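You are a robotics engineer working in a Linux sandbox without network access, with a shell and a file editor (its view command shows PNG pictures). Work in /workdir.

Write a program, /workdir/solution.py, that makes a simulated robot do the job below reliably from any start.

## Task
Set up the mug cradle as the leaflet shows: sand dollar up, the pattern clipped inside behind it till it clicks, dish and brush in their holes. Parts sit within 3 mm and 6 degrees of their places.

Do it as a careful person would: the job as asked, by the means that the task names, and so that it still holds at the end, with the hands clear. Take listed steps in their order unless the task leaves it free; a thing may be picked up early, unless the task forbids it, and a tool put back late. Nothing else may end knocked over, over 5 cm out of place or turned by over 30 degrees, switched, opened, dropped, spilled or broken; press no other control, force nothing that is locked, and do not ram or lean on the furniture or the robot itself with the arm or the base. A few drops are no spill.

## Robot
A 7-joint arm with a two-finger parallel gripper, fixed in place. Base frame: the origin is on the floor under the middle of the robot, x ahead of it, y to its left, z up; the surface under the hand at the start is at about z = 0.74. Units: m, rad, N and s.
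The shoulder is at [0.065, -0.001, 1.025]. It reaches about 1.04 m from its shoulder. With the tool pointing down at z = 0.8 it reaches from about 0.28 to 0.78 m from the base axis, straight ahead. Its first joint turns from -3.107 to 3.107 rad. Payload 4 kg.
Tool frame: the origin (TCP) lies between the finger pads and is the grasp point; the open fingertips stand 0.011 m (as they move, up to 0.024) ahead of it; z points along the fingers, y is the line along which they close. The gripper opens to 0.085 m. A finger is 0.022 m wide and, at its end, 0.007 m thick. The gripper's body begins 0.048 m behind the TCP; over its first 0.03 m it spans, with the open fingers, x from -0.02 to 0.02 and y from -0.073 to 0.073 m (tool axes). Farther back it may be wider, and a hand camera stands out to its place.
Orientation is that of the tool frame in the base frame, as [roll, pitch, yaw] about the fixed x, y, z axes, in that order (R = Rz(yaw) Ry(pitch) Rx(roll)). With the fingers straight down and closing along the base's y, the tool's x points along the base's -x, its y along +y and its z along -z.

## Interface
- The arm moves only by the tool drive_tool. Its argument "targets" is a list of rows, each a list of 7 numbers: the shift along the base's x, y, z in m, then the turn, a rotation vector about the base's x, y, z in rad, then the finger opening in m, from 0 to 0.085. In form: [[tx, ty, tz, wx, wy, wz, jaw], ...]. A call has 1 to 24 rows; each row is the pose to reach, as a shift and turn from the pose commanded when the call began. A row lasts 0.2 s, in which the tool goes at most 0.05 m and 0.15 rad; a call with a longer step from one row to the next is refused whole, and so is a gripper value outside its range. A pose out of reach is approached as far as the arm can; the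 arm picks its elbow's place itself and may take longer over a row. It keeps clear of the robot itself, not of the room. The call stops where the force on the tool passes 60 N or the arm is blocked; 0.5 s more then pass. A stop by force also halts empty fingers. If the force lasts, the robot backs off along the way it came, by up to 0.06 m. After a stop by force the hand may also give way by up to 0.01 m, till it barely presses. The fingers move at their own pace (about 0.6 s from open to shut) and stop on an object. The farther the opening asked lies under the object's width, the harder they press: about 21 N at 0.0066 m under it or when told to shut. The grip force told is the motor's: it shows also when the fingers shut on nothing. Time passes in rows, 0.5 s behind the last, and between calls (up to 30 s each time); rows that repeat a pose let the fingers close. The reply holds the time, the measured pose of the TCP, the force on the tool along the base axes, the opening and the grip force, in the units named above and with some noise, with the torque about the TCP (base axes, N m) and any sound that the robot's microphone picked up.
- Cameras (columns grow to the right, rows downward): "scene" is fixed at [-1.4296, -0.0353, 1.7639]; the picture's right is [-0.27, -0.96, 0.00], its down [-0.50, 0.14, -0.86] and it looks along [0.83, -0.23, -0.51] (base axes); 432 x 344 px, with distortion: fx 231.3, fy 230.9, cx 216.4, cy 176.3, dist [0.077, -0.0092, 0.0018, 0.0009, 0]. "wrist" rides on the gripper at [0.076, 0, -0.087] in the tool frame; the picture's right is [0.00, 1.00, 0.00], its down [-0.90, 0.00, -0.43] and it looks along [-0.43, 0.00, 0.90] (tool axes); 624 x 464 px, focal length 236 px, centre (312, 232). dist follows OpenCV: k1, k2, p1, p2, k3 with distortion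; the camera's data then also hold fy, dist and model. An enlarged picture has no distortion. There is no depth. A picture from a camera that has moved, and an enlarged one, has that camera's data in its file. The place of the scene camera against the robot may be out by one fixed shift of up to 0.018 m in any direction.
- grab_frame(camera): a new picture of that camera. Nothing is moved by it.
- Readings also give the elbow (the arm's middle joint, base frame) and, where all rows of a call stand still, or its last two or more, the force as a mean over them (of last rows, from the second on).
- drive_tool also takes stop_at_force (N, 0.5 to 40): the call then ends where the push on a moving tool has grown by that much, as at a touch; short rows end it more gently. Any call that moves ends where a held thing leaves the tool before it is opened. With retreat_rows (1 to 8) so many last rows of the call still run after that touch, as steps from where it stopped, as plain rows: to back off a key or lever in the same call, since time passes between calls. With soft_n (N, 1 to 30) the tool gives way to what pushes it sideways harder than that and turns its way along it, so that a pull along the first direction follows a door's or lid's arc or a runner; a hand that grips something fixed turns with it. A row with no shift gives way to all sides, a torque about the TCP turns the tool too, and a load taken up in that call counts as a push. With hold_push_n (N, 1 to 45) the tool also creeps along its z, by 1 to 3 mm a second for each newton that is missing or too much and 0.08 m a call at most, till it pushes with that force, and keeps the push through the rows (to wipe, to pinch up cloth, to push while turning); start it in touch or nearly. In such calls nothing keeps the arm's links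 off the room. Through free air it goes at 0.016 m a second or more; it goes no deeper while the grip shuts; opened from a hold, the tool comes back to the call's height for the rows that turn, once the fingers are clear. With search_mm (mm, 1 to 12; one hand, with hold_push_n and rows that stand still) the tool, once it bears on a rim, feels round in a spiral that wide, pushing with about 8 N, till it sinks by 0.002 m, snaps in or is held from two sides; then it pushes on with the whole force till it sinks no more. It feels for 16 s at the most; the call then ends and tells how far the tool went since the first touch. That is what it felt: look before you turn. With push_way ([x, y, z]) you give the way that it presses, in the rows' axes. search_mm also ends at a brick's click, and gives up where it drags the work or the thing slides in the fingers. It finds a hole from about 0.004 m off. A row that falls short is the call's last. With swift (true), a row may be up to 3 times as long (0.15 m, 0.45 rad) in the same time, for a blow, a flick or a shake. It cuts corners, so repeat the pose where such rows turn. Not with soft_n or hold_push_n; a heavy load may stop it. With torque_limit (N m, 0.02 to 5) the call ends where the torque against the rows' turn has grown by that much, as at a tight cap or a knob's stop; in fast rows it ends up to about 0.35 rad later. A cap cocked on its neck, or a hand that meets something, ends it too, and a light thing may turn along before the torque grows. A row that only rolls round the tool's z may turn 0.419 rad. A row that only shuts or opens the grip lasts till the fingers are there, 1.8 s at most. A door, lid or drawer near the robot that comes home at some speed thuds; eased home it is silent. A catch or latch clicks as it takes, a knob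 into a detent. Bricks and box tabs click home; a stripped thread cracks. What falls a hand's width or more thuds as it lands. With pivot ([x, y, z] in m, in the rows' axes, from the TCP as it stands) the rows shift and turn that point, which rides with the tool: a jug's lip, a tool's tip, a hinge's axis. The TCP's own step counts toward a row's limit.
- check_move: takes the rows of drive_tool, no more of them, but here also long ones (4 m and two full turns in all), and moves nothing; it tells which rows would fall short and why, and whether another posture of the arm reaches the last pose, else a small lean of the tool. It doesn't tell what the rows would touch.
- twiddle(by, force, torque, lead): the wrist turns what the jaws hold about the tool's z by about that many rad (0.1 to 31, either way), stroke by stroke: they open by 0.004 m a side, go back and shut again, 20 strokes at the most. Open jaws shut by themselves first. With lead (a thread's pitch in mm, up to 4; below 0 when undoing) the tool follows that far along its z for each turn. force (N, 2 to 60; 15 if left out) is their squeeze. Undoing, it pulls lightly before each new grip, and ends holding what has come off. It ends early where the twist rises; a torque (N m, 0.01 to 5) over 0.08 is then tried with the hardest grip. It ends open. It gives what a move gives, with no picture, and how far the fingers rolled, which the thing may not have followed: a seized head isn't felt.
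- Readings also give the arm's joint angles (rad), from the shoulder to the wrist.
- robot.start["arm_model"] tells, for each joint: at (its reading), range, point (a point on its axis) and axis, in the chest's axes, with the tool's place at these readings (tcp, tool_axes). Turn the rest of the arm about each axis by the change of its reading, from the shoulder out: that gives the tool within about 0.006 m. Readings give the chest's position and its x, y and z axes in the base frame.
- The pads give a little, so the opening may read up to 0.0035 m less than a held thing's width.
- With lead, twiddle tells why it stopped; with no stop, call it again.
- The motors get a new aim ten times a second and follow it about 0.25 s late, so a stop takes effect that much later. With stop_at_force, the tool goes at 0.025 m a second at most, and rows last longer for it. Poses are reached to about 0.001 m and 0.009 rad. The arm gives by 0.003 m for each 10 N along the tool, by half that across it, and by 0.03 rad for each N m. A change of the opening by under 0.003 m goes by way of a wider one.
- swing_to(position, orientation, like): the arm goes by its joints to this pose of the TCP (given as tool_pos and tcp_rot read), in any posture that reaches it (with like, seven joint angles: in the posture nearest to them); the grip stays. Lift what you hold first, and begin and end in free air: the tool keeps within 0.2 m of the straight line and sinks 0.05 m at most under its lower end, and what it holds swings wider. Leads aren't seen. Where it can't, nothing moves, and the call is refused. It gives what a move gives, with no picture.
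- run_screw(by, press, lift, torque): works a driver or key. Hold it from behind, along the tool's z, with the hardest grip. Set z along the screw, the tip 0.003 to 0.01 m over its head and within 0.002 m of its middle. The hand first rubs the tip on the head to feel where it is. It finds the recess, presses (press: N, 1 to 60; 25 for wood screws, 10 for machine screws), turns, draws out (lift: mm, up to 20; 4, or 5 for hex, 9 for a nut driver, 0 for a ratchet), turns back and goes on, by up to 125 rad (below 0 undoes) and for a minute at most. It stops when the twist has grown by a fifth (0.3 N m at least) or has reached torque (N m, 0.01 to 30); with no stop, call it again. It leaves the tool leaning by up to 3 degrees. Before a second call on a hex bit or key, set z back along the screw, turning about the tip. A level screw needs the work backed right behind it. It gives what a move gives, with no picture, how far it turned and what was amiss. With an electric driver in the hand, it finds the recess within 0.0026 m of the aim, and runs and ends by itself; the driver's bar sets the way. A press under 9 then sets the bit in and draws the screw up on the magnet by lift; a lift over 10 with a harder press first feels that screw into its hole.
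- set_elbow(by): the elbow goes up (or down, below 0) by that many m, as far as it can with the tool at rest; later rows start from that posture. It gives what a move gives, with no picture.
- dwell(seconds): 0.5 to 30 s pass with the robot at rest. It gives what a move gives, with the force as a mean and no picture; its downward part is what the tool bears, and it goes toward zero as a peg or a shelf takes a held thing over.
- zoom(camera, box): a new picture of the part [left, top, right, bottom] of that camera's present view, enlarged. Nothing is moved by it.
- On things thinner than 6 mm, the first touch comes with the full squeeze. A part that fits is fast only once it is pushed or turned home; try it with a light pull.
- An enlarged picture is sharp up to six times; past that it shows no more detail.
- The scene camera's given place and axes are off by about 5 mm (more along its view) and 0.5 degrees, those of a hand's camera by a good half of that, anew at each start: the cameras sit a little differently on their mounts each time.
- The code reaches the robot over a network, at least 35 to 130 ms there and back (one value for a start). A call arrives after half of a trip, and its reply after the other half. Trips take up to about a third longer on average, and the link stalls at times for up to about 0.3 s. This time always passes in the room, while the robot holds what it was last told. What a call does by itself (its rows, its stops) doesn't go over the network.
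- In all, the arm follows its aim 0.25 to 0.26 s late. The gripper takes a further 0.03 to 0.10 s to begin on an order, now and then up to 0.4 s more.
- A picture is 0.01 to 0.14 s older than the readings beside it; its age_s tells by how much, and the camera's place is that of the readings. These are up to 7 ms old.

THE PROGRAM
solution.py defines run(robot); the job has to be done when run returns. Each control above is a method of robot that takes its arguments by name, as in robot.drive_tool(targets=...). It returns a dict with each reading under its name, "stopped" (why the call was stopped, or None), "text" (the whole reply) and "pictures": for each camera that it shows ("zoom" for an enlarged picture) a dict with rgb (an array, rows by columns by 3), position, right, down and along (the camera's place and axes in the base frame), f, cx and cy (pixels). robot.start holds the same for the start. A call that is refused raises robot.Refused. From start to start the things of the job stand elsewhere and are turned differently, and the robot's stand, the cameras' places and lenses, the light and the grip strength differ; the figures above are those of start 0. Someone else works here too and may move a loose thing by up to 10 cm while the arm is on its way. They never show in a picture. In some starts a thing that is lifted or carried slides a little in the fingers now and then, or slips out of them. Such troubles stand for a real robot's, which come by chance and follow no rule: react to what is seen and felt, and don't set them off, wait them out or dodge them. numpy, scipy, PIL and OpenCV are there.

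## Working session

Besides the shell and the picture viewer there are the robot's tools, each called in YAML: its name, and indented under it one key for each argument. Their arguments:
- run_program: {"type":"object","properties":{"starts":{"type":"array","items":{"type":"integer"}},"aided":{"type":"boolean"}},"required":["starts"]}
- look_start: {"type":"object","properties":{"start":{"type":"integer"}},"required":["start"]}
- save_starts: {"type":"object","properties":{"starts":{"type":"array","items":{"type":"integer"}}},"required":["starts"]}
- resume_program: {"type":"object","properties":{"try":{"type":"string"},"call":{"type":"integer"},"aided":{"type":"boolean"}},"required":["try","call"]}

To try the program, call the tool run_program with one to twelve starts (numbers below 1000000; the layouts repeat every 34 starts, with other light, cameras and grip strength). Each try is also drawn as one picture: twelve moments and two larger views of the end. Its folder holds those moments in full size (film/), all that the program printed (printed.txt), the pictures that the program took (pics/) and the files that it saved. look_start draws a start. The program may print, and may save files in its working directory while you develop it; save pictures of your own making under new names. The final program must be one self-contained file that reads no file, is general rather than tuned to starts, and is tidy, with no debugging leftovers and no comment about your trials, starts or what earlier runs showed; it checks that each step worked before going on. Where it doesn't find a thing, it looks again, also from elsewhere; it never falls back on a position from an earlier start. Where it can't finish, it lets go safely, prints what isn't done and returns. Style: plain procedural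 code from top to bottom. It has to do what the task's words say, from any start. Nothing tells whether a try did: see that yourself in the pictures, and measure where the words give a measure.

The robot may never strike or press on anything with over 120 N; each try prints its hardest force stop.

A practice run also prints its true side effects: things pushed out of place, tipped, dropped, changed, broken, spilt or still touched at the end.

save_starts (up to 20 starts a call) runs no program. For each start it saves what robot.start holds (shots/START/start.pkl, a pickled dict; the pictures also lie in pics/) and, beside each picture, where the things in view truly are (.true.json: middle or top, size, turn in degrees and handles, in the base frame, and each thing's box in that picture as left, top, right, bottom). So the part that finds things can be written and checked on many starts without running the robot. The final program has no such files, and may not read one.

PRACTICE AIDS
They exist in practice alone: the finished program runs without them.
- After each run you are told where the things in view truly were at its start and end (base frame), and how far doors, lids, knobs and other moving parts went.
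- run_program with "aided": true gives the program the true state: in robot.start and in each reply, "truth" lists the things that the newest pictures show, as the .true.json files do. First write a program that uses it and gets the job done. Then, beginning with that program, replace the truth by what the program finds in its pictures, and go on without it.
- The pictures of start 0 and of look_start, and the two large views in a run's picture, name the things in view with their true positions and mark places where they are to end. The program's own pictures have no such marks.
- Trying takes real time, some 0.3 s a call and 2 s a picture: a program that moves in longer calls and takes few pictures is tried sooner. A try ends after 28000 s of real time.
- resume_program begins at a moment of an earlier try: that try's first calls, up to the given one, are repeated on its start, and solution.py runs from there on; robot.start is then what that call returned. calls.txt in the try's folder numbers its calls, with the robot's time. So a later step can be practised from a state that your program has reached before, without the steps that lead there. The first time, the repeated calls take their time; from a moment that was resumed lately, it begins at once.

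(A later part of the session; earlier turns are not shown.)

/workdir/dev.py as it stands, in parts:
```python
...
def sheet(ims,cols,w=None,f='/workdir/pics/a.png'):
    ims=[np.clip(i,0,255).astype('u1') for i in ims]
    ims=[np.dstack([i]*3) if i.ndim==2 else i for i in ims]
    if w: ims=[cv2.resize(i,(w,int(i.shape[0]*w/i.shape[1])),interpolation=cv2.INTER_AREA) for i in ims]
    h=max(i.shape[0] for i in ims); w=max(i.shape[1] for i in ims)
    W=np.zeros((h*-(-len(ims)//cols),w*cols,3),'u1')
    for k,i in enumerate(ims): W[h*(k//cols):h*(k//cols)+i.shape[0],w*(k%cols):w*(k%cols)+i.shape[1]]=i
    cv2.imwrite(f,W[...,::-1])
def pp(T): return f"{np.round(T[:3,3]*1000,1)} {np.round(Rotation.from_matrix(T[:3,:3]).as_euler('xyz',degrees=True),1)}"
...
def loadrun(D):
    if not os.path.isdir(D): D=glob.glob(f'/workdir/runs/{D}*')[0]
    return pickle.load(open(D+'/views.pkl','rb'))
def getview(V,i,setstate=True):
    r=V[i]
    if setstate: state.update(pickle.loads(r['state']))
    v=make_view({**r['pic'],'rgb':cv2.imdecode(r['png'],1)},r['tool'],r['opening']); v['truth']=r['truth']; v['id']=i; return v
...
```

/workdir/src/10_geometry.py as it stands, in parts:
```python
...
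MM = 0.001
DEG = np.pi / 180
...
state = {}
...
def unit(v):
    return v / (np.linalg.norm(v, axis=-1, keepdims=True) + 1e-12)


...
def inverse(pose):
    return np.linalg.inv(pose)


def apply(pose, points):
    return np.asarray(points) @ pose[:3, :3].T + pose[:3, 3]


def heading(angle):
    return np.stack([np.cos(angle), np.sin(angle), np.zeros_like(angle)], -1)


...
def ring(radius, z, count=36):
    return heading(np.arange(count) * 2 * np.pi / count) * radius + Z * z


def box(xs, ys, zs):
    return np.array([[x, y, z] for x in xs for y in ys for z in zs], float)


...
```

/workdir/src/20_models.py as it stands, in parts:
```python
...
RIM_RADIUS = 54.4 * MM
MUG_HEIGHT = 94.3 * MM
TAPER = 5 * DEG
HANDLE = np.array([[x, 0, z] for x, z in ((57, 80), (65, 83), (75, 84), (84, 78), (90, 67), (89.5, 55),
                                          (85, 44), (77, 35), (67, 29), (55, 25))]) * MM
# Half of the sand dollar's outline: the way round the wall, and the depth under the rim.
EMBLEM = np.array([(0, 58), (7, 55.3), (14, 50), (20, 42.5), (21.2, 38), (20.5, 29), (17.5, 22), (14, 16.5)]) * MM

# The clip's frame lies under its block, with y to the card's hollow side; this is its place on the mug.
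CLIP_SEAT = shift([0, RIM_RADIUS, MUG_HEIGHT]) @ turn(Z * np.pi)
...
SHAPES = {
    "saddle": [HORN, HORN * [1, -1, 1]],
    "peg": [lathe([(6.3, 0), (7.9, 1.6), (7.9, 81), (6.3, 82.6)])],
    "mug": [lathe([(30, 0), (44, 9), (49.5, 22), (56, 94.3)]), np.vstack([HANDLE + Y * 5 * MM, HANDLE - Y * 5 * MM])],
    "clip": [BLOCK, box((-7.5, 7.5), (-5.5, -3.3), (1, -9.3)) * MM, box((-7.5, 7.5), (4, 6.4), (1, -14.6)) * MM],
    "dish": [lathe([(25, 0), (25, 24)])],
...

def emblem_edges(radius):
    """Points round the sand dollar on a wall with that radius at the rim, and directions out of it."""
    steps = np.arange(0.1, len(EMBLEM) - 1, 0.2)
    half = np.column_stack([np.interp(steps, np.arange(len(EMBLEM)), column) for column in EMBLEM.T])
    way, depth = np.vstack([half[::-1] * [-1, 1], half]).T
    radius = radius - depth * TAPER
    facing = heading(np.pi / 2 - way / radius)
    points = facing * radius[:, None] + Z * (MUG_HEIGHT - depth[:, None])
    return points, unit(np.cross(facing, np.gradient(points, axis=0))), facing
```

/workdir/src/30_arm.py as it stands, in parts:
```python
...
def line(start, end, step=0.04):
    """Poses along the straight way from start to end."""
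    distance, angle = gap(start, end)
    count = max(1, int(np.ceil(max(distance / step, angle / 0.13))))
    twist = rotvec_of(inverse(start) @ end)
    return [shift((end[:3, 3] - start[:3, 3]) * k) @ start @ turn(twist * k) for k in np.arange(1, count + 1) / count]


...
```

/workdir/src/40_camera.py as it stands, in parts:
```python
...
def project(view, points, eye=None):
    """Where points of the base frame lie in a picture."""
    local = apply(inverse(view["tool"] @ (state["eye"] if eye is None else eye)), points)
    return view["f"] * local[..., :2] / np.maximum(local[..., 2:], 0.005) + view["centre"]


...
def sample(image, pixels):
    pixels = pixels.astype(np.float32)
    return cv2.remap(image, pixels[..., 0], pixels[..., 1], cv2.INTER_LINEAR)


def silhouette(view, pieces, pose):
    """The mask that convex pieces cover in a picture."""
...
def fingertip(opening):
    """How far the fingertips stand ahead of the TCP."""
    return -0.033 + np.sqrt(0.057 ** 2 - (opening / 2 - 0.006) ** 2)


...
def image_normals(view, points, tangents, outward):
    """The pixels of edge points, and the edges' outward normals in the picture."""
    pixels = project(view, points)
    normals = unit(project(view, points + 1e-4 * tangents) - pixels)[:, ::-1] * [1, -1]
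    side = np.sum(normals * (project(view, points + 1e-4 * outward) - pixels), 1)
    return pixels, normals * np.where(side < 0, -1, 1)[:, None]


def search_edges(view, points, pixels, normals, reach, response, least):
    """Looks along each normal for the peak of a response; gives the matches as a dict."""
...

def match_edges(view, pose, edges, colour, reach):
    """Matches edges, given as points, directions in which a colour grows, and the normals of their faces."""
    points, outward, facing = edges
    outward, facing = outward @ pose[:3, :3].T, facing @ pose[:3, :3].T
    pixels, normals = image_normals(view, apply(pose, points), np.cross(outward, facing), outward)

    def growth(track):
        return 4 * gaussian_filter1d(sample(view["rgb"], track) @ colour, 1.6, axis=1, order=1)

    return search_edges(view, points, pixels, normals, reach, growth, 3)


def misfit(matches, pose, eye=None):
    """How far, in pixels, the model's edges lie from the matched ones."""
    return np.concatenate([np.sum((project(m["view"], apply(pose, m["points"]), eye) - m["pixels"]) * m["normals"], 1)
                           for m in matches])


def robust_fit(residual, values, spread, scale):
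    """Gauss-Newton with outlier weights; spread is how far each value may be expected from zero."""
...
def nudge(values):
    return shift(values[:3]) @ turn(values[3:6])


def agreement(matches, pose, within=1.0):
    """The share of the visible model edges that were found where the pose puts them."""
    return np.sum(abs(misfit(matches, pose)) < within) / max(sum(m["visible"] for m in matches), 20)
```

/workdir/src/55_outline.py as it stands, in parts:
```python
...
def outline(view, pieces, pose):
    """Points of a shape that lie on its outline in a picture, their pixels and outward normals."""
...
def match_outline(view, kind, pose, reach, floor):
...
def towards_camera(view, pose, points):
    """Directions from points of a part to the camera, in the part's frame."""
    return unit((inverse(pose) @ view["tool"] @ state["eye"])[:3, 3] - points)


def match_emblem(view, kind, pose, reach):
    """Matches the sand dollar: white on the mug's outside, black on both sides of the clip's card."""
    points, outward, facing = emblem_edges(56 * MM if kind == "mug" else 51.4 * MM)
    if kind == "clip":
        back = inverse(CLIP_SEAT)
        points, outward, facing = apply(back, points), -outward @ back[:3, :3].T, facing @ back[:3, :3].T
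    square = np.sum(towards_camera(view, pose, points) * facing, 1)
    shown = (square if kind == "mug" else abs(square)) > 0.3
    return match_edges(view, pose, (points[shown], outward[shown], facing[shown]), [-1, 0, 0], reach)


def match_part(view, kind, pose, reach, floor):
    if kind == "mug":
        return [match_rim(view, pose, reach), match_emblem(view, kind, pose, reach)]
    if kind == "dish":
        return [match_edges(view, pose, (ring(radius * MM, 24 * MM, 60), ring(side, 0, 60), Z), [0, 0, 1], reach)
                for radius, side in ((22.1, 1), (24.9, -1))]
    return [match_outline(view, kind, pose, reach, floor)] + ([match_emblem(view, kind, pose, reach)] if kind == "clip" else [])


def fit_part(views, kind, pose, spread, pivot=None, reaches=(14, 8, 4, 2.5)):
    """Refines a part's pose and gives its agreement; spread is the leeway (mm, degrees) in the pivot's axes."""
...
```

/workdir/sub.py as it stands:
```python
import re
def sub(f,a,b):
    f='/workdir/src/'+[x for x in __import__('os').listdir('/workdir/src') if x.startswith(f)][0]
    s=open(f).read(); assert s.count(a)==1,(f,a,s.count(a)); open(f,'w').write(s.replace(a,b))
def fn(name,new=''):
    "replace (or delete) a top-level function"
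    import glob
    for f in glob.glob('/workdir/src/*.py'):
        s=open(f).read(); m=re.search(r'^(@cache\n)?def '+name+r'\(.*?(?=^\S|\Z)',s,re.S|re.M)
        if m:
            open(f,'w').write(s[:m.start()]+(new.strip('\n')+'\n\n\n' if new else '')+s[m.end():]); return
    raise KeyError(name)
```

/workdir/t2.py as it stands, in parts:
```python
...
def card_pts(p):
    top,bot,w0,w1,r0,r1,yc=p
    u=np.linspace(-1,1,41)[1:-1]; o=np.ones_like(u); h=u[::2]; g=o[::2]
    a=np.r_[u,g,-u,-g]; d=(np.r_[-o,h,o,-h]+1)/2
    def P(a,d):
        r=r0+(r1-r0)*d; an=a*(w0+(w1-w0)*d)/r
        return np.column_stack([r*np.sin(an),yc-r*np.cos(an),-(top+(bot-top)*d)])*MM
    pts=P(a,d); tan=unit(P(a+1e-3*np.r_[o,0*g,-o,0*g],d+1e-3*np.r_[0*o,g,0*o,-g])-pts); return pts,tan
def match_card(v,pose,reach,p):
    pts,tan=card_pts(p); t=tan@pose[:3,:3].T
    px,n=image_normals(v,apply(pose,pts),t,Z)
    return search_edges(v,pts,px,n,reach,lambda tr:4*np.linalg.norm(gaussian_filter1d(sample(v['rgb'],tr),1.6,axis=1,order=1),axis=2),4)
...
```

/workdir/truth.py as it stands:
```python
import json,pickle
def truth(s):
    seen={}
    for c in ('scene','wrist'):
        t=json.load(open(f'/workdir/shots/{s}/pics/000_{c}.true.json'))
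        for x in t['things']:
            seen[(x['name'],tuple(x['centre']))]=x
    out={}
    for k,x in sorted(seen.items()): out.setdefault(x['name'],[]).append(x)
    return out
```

View /workdir/pics/a.png

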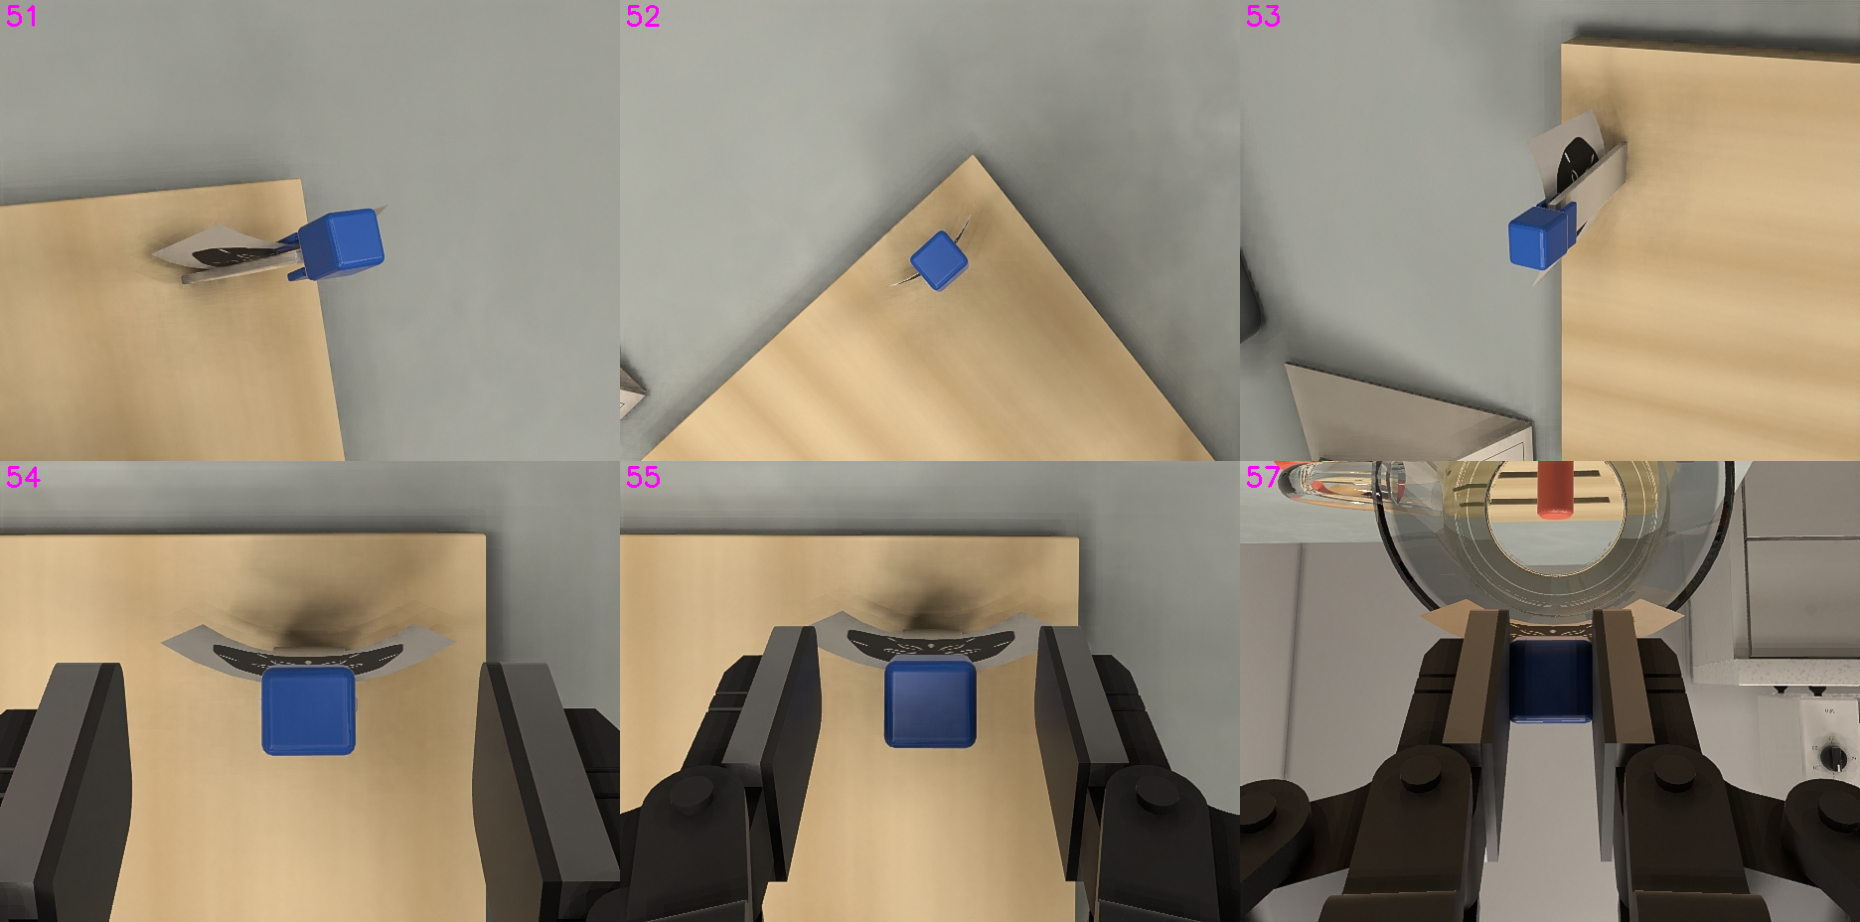

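```bash
cd /workdir && cat > t3.py <<'E'
from t2 import *
SHAPES['clip'][:]=SHAPES['clip'][:2]
ims=[]
for s,ids,h in ((3,(51,53,54,55),57),(6,(51,53,54,55),57),(2,(56,58,59,60),62)):
    V=loadrun(f'020_start{s}')
    getview(V,ids[2]); P=state['seen']['clip']
    vs=[getview(V,i) for i in ids]
    p0=np.array([4,62,29.5,26.5,51,46,54.4]); val=np.zeros(13)
    sp=np.r_[[2*MM]*3,[2*DEG]*3,[1,1,1,1,0.5,0.5,1e-3]]
    for reach in (10,6,4,3,2):
        pose=P@nudge(val); p=p0+val[6:]
        mo=[match_outline(v,'clip',pose,reach,0) for v in vs]+[match_emblem(v,'clip',pose,reach) for v in vs]
        pts=card_pts(p)[0]
        mc=[match_card(v,pose,reach,p) for v in vs]
        idx=[[np.argmin(np.linalg.norm(pts-q,axis=1)) for q in m['points']] for m in mc]
        def res(v):
            q=card_pts(p0+v[6:])[0]
            return misfit(mo+[{**m,'points':q[i]} for m,i in zip(mc,idx)],P@nudge(v))
        val=robust_fit(res,val,sp,reach/4)
    print(s,pp(nudge(val)),p0+val[6:],agreement(mo[:4],P@nudge(val),1.5),agreement(mo[4:],P@nudge(val),1.5),agreement(mc,P@nudge(val),1.5))
    P=P@nudge(val); p=p0+val[6:]; print(pp(P))
    for v in vs:
        px=np.vstack([outline(v,SHAPES['clip'],P)[1][::3],project(v,apply(P,card_pts(p)[0]))]); lo=px.min(0)-15; sc=800/np.ptp(px,axis=0).max()*0.9
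        im=cv2.warpAffine(v['rgb'],np.array([[sc,0,-sc*lo[0]],[0,sc,-sc*lo[1]]]),(800,600))
        for q in (px-lo)*sc: cv2.circle(im,(int(q[0]*8),int(q[1]*8)),12,(0,255,0),-1,shift=3)
        ims.append(im)
sheet(ims[:8],4,460)
E
python3 t3.py
```

```text
3 [-0.1  0.1  0. ] [0.2 0.  0. ] [ 3.51 61.3  29.42 26.64 51.13 46.65 54.4 ] 0.850453172205438 0.7272727272727273 0.6902050113895216
[751.2 243.2 837.9] [ -5.9  -0.1 -51.4]
6 [ 0.3 -0.5  0.5] [-0.1 -1.4 -0.5] [ 3.45 61.57 29.45 26.56 51.32 47.27 54.4 ] 0.7811550151975684 0.3148148148148148 0.6643990929705216
[701.8 207.7 837.8] [ -5.3  -0.2 -45.3]
2 [ 0.3 -0.1  0.1] [-1.1 -0.7  0.8] [ 3.88 61.72 29.34 26.64 50.83 45.73 54.4 ] 0.7963525835866262 0.7285714285714285 0.6947608200455581
[ 609.4 -282.2  837.8] [ -6.8   0.6 -83.8]
```

View /workdir/pics/a.png

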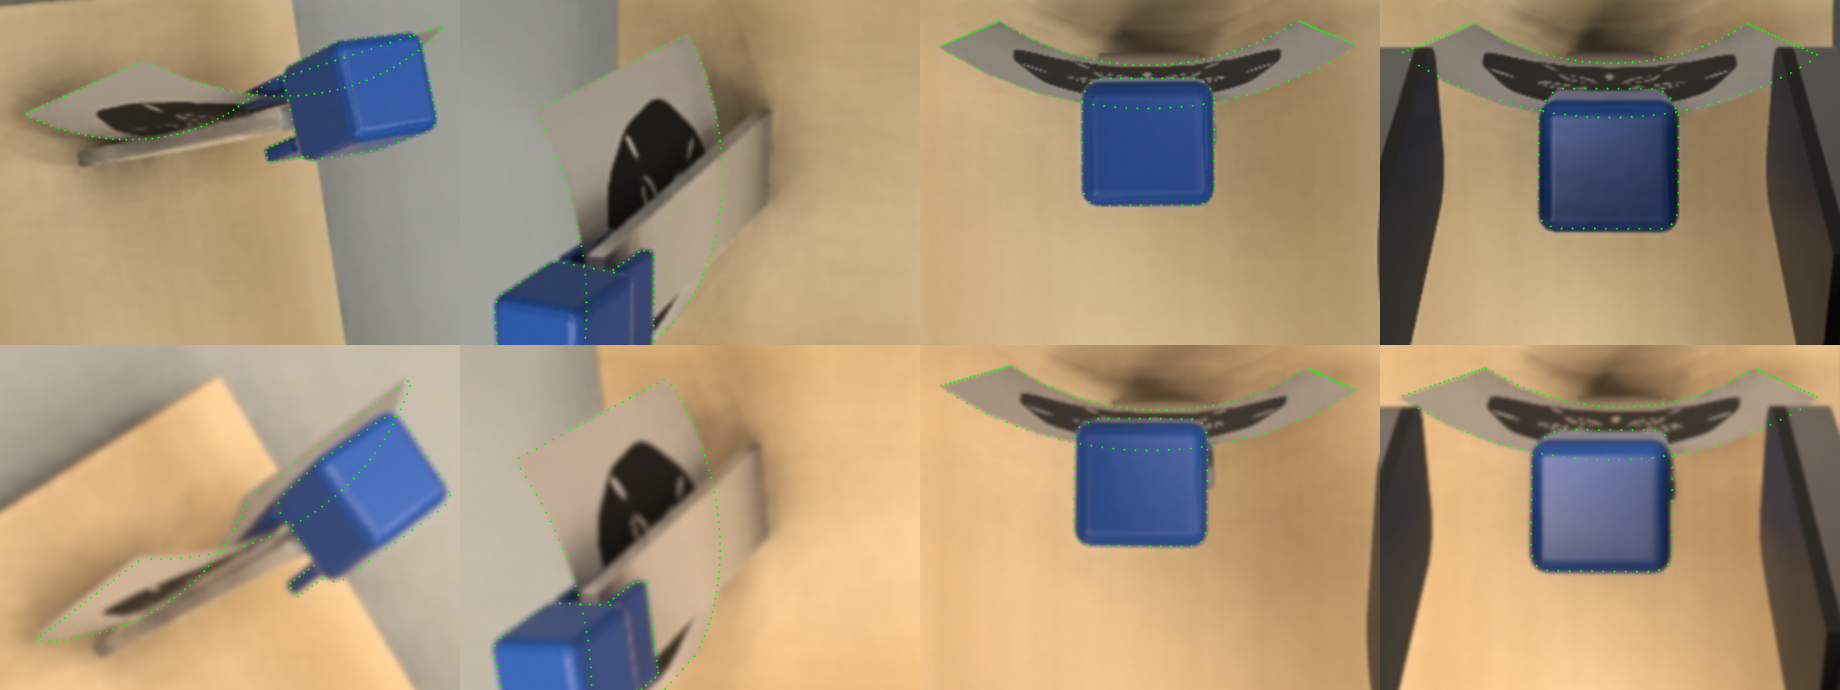

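```bash
cd /workdir && cat > e.py <<'E'
from sub import *
sub('20','''# Half of the sand dollar's outline: the way round the wall, and the depth under the rim.
EMBLEM = np.array([(0, 58), (7, 55.3), (14, 50), (20, 42.5), (21.2, 38), (20.5, 29), (17.5, 22), (14, 16.5)]) * MM
''','''# Half outlines of the sand dollar and the pattern card: the way round the wall, and the depth under the rim.
EMBLEM = np.array([(0, 58), (7, 55.3), (14, 50), (20, 42.5), (21.2, 38), (20.5, 29), (17.5, 22), (14, 16.5)]) * MM
CARD = np.array([(0, 61.5), (26.5, 61.5), (29.4, 3.6), (9, 3.6)]) * MM
''')
sub('20',''', box((-7.5, 7.5), (4, 6.4), (1, -14.6)) * MM],''','],')
fn('emblem_edges','''
def wall_edges(half, radius):
    """Points round a figure on a wall with that radius at the rim, directions out of it, and the wall's normals."""
    length = np.r_[0, np.cumsum(np.linalg.norm(np.diff(half, axis=0), axis=1))]
    half = np.column_stack([np.interp(np.arange(0.7 * MM, length[-1], 1.5 * MM), length, column) for column in half.T])
    way, depth = np.vstack([half[::-1] * [-1, 1], half]).T
    radius = radius - depth * TAPER
    facing = heading(np.pi / 2 - way / radius)
    points = facing * radius[:, None] + Z * (MUG_HEIGHT - depth[:, None])
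    return points, unit(np.cross(facing, np.gradient(points, axis=0))), facing
''')
fn('match_emblem','''
def match_emblem(view, pose, reach):
    """Matches the white sand dollar on the mug."""
    points, outward, facing = wall_edges(EMBLEM, 56 * MM)
    shown = np.sum(towards_camera(view, pose, points) * facing, 1) > 0.3
    return match_edges(view, pose, (points[shown], outward[shown], facing[shown]), [-1, 0, 0], reach)


def match_card(view, pose, reach):
    """Matches the edges of the clip's card and of the black sand dollar on it."""
    view = {**view, "free": view["free"] * (1 - silhouette(view, SHAPES["clip"], pose))}
    back, matches = inverse(CLIP_SEAT), []
    for figure, colour in ((CARD, None), (EMBLEM, [1, 0, 0])):
        points, outward, facing = wall_edges(figure, 51.4 * MM)
        edges = apply(back, points), outward @ back[:3, :3].T, facing @ back[:3, :3].T
        matches.append(match_edges(view, pose, edges, colour, reach))
    return matches
''')
sub('55','match_emblem(view, kind, pose, reach)]\n    if kind == "dish"','match_emblem(view, pose, reach)]\n    if kind == "dish"')
sub('55','([match_emblem(view, kind, pose, reach)] if kind == "clip" else [])','(match_card(view, pose, reach) if kind == "clip" else [])')
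fn('match_edges','''
def match_edges(view, pose, edges, colour, reach):
    """Matches edges, given as points, directions in which a colour grows (or any changes), and their faces' normals."""
    points, outward, facing = edges
    outward, facing = outward @ pose[:3, :3].T, facing @ pose[:3, :3].T
    pixels, normals = image_normals(view, apply(pose, points), np.cross(outward, facing), outward)

    def growth(track):
        change = 4 * gaussian_filter1d(sample(view["rgb"], track), 1.6, axis=1, order=1)
        return np.linalg.norm(change, axis=2) if colour is None else change @ colour

    return search_edges(view, points, pixels, normals, reach, growth, 3)
''')
E
python3 e.py; cat >> dev.py <<'E'
def crop(v,kind,P,size=(800,600),extra=None):
    px=outline(v,SHAPES[kind],P)[1][::3]
    if kind=='clip': px=np.vstack([px]+[project(v,apply(P@inverse(CLIP_SEAT),wall_edges(f,0.0514)[0])) for f in (CARD,EMBLEM)])
    if kind=='mug': px=np.vstack([project(v,apply(P,q)) for q in (ring(RIM_RADIUS,MUG_HEIGHT,90),wall_edges(EMBLEM,0.056)[0],HANDLE)])
    c=(px.min(0)+px.max(0))/2; sc=min(np.array(size)/np.ptp(px,axis=0))*0.85; lo=c-np.array(size)/2/sc
    im=cv2.warpAffine(v['rgb']*(0.7+0.3*v['free'][...,None]),np.array([[sc,0,-sc*lo[0]],[0,sc,-sc*lo[1]]]),size)
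    for q in (px-lo)*sc: cv2.circle(im,(int(q[0]*8),int(q[1]*8)),14,(0,255,0),-1,shift=3)
    return im
E
cat > t3.py <<'E'
from dev import *
ims=[]
for s,h in ((3,57),(6,57),(2,62)):
    V=loadrun(f'020_start{s}')
    v=getview(V,h); P=v['tool']@state['grip']
    for d in ([0,0,0,0,0,0],[0.002,0,0.002,0,0.05,0],[-0.002,0,0.002,0,-0.05,0],[0.002,0,-0.002,0,-0.05,0]):
        Q=v['tool']@nudge(np.array(d))@state['grip']
        F,sh=fit_part([v],'clip',Q,(2,0.1,2,0.2,4,0.2),v['tool'])
        print(s,pp(inverse(P)@F),round(sh,2),[(m['visible'],int((abs(misfit([m],F))<2).sum())) for m in match_part(v,'clip',F,4,0)])
    ims+=[crop(v,'clip',P),crop(v,'clip',F)]
sheet(ims[::2]+ims[1::2],3,600)
E
python3 t3.py
```

```text
3 [-0.   2.7 -3.7] [-1.3  0.   0. ] 0.62 [(64, 21), (38, 34), (17, 17)]
3 [-0.   2.7 -3.6] [-1.3  0.   0. ] 0.62 [(64, 21), (38, 34), (17, 17)]
3 [-0.   2.3 -6.4] [-0.9  0.   0. ] 0.79 [(65, 32), (34, 14), (17, 17)]
3 [-0.   2.8 -2.7] [-1.5  0.   0. ] 0.61 [(63, 20), (41, 37), (17, 17)]
6 [ 0.   1.8 -0.3] [-1.2 -0.1  0.1] 0.73 [(61, 27), (95, 71), (16, 15)]
6 [ 0.   1.8 -0.5] [-1.2 -0.1  0.1] 0.73 [(61, 25), (94, 69), (16, 15)]
6 [ 0.  -0.2 -6.6] [-4.1  0.  -0. ] 0.82 [(65, 60), (25, 9), (0, 0)]
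6 [0.  1.9 0.8] [-1.4 -0.   0.1] 0.74 [(61, 28), (96, 75), (16, 16)]
2 [-0.   2.6 -1.2] [-1.1 -0.   0.1] 0.59 [(63, 27), (47, 29), (16, 16)]
2 [-0.   2.6 -1.5] [-1.1 -0.   0.1] 0.58 [(63, 27), (47, 29), (16, 16)]
2 [-0.  -0.  -8.7] [-4.5 -0.   0. ] 0.85 [(66, 55), (25, 17), (4, 0)]
2 [-0.   1.7 -0.6] [-4.6 -0.   0. ] 0.5 [(64, 27), (33, 10), (1, 0)]
```

View /workdir/pics/a.png

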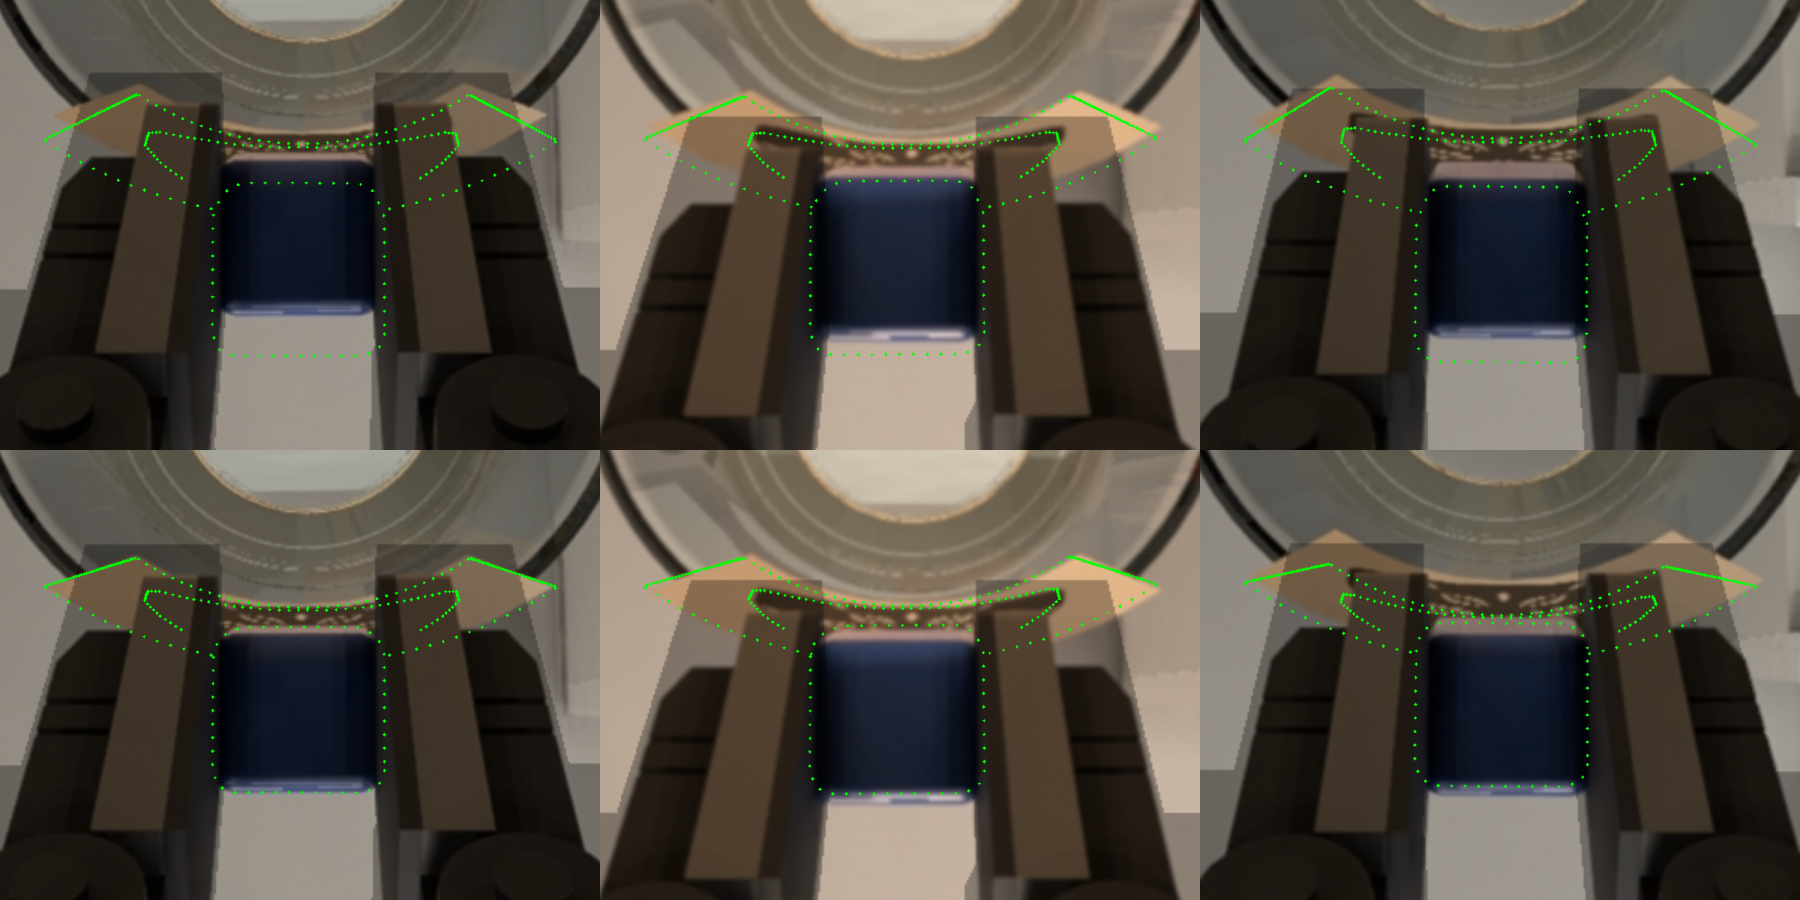

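```bash
cd /workdir && cat > t4.py <<'E'
from dev import *
ims=[]
for s,h in ((3,57),(6,57),(3,55)):
    V=loadrun(f'020_start{s}')
    v=getview(V,h); o=V[h]['opening']; print(o,fingertip(o))
    ys=np.arange(-60,60,0.125)*MM; zs=np.arange(30,-45,-0.125)*MM
    G=0.011*X+ys[None,:,None]*Y+zs[:,None,None]*Z
    im=sample(v['rgb'],project(v,apply(v['tool'],G))); im=255*(im/255)**0.6
    for y in range(-60,60,10): cv2.line(im,((y+60)*8,0),((y+60)*8,600),(0,255,0),1); cv2.putText(im,str(y),((y+60)*8+2,12),0,0.45,(255,0,0))
    for z in range(30,-45,-10): cv2.line(im,(0,(30-z)*8),(960,(30-z)*8),(0,255,0),1); cv2.putText(im,str(z),(2,(30-z)*8-2),0,0.45,(255,0,0))
    ims.append(im)
sheet(ims,2)
E
python3 t4.py
```

```text
0.0158 0.023968324532146812
0.0159 0.02396663497170954
0.0398 0.022279200428370886
```

View /workdir/pics/a.png

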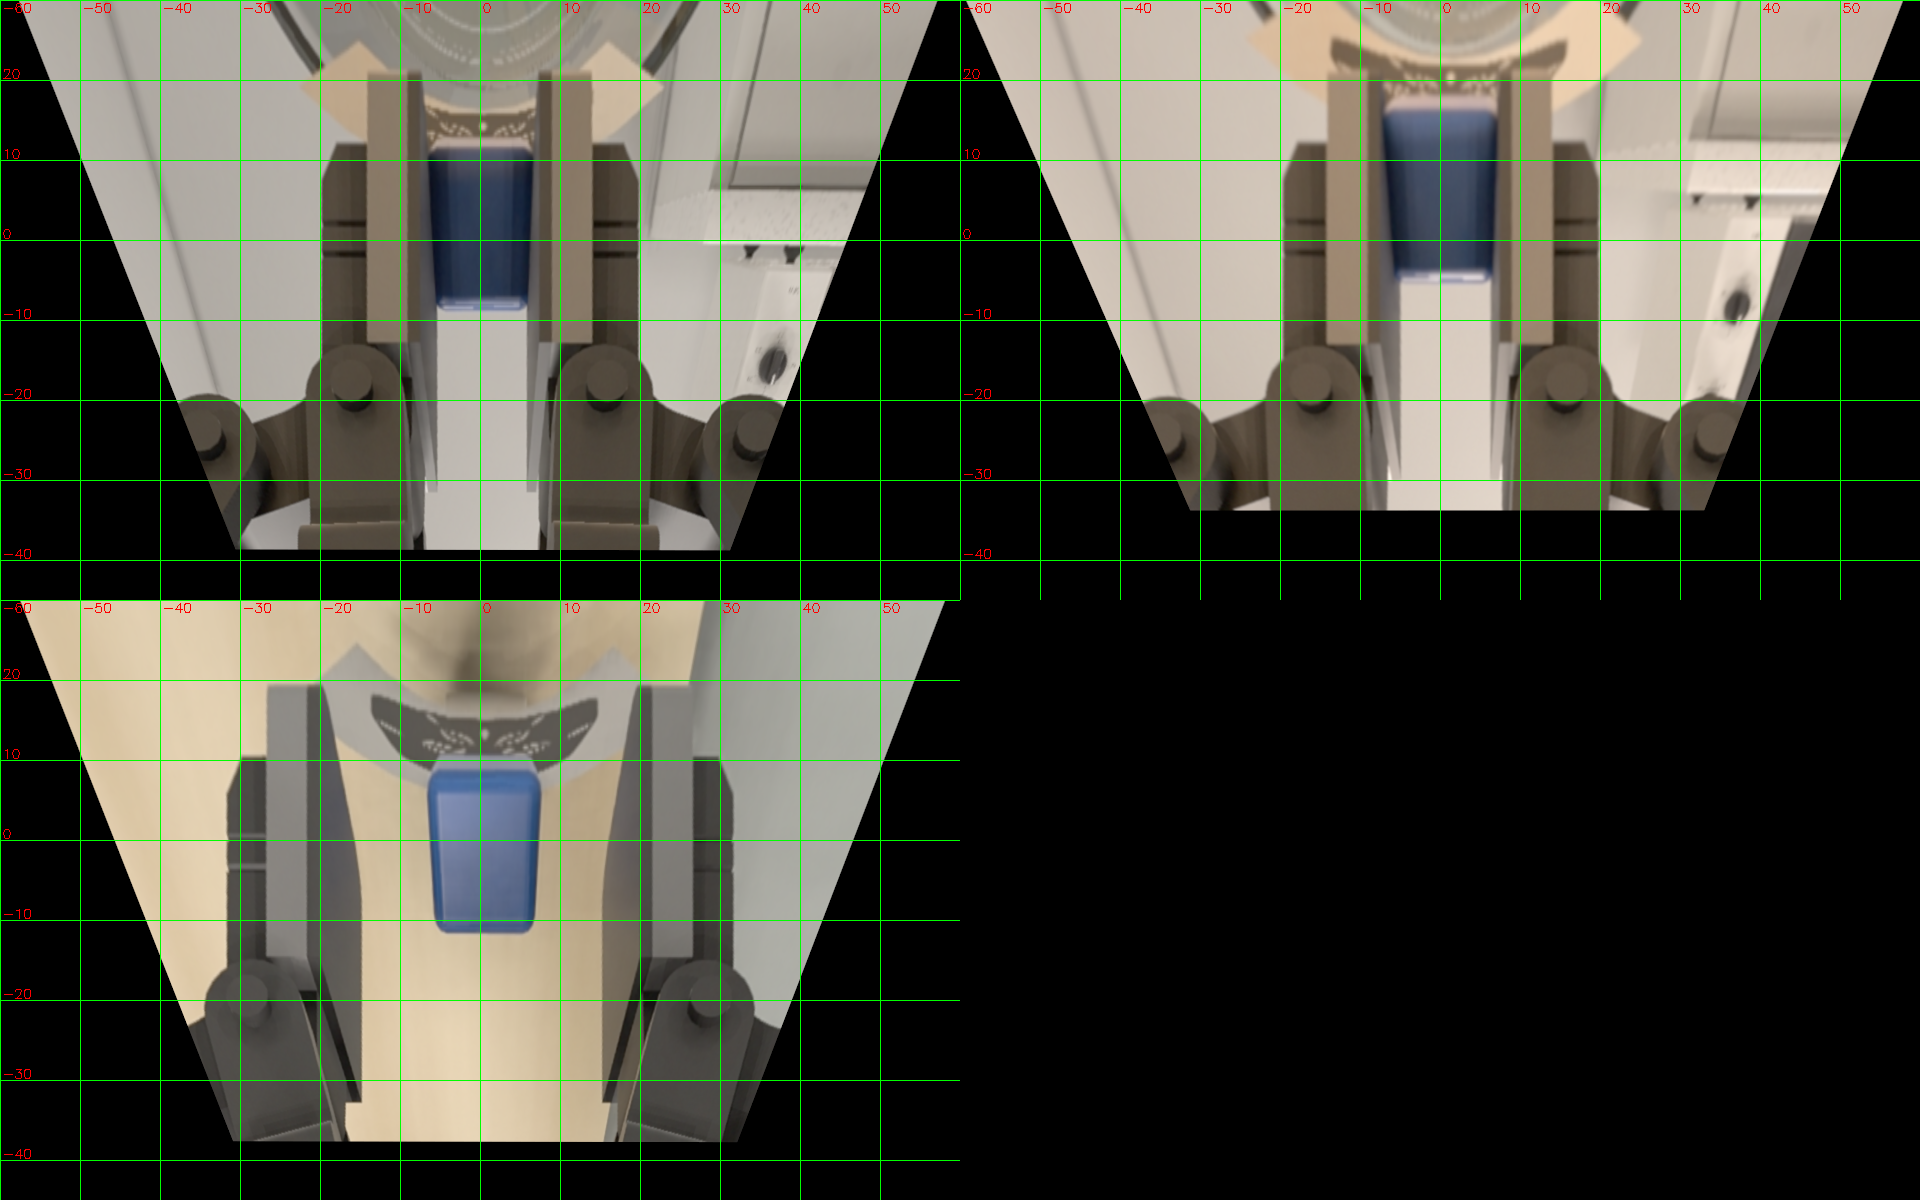

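```bash
cd /workdir && cat > e.py <<'E'
from sub import *
fn('hand_pieces','''
def hand_pieces(opening):
    """The pieces of the gripper that show in its own pictures."""
    half, tip = opening / 2, fingertip(opening)
    finger = [box((-0.0115, 0.0115), (half - 0.001, half + 0.007), (tip - 0.04, tip - 0.0022)),
              box((-0.0115, 0.0115), (half, half + 0.0125), (tip - 0.04, tip - 0.011)),
              np.vstack([box((-0.016, 0.016), (half, half + 0.03), (tip - 0.04,)),
                         box((-0.021, 0.021), (half - 0.003, half + 0.034), (tip - 0.052,)),
                         box((-0.021, 0.021), (0.005, 0.075), (-0.085,))])]
    return finger + [piece * [1, -1, 1] for piece in finger] + [box((-0.03, 0.03), (-0.035, 0.035), (-0.09, -0.06))]
''')
E
python3 e.py; python3 t3.py
```

```text
3 [-0.   2.7 -3.8] [-1.1  0.   0. ] 0.71 [(60, 18), (100, 90), (15, 15)]
3 [-0.   2.7 -3.9] [-1.1  0.   0. ] 0.71 [(60, 18), (100, 89), (15, 15)]
3 [-0.   2.7 -4.3] [-1.  0.  0.] 0.72 [(61, 19), (99, 89), (15, 15)]
3 [-0.   2.5  2.7] [-0.7 -0.   0. ] 0.78 [(58, 29), (98, 80), (15, 15)]
6 [ 0.2  1.7 -0.6] [-1.2 -0.3 -0. ] 0.76 [(59, 25), (123, 94), (36, 34)]
6 [ 0.2  1.7 -0.6] [-1.2 -0.3 -0. ] 0.76 [(59, 25), (123, 96), (36, 33)]
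6 [ 0.1 -1.7 -7.2] [-9.2 -0.1 -0.1] 0.73 [(61, 58), (68, 29), (0, 0)]
6 [0.2 1.9 0.5] [-1.4 -0.2  0. ] 0.75 [(58, 28), (122, 94), (35, 30)]
2 [ 0.1  2.5 -1.9] [-0.9 -0.2  0.3] 0.7 [(59, 26), (112, 78), (16, 16)]
2 [ 0.1  2.5 -2. ] [-0.9 -0.2  0.3] 0.7 [(59, 26), (112, 78), (16, 16)]
2 [-0.   0.  -9.2] [-4.2  0.   0. ] 0.53 [(65, 62), (88, 16), (4, 1)]
2 [ 0.   2.7 -0.4] [-1.2 -0.1  0.3] 0.69 [(59, 26), (113, 76), (15, 15)]
```

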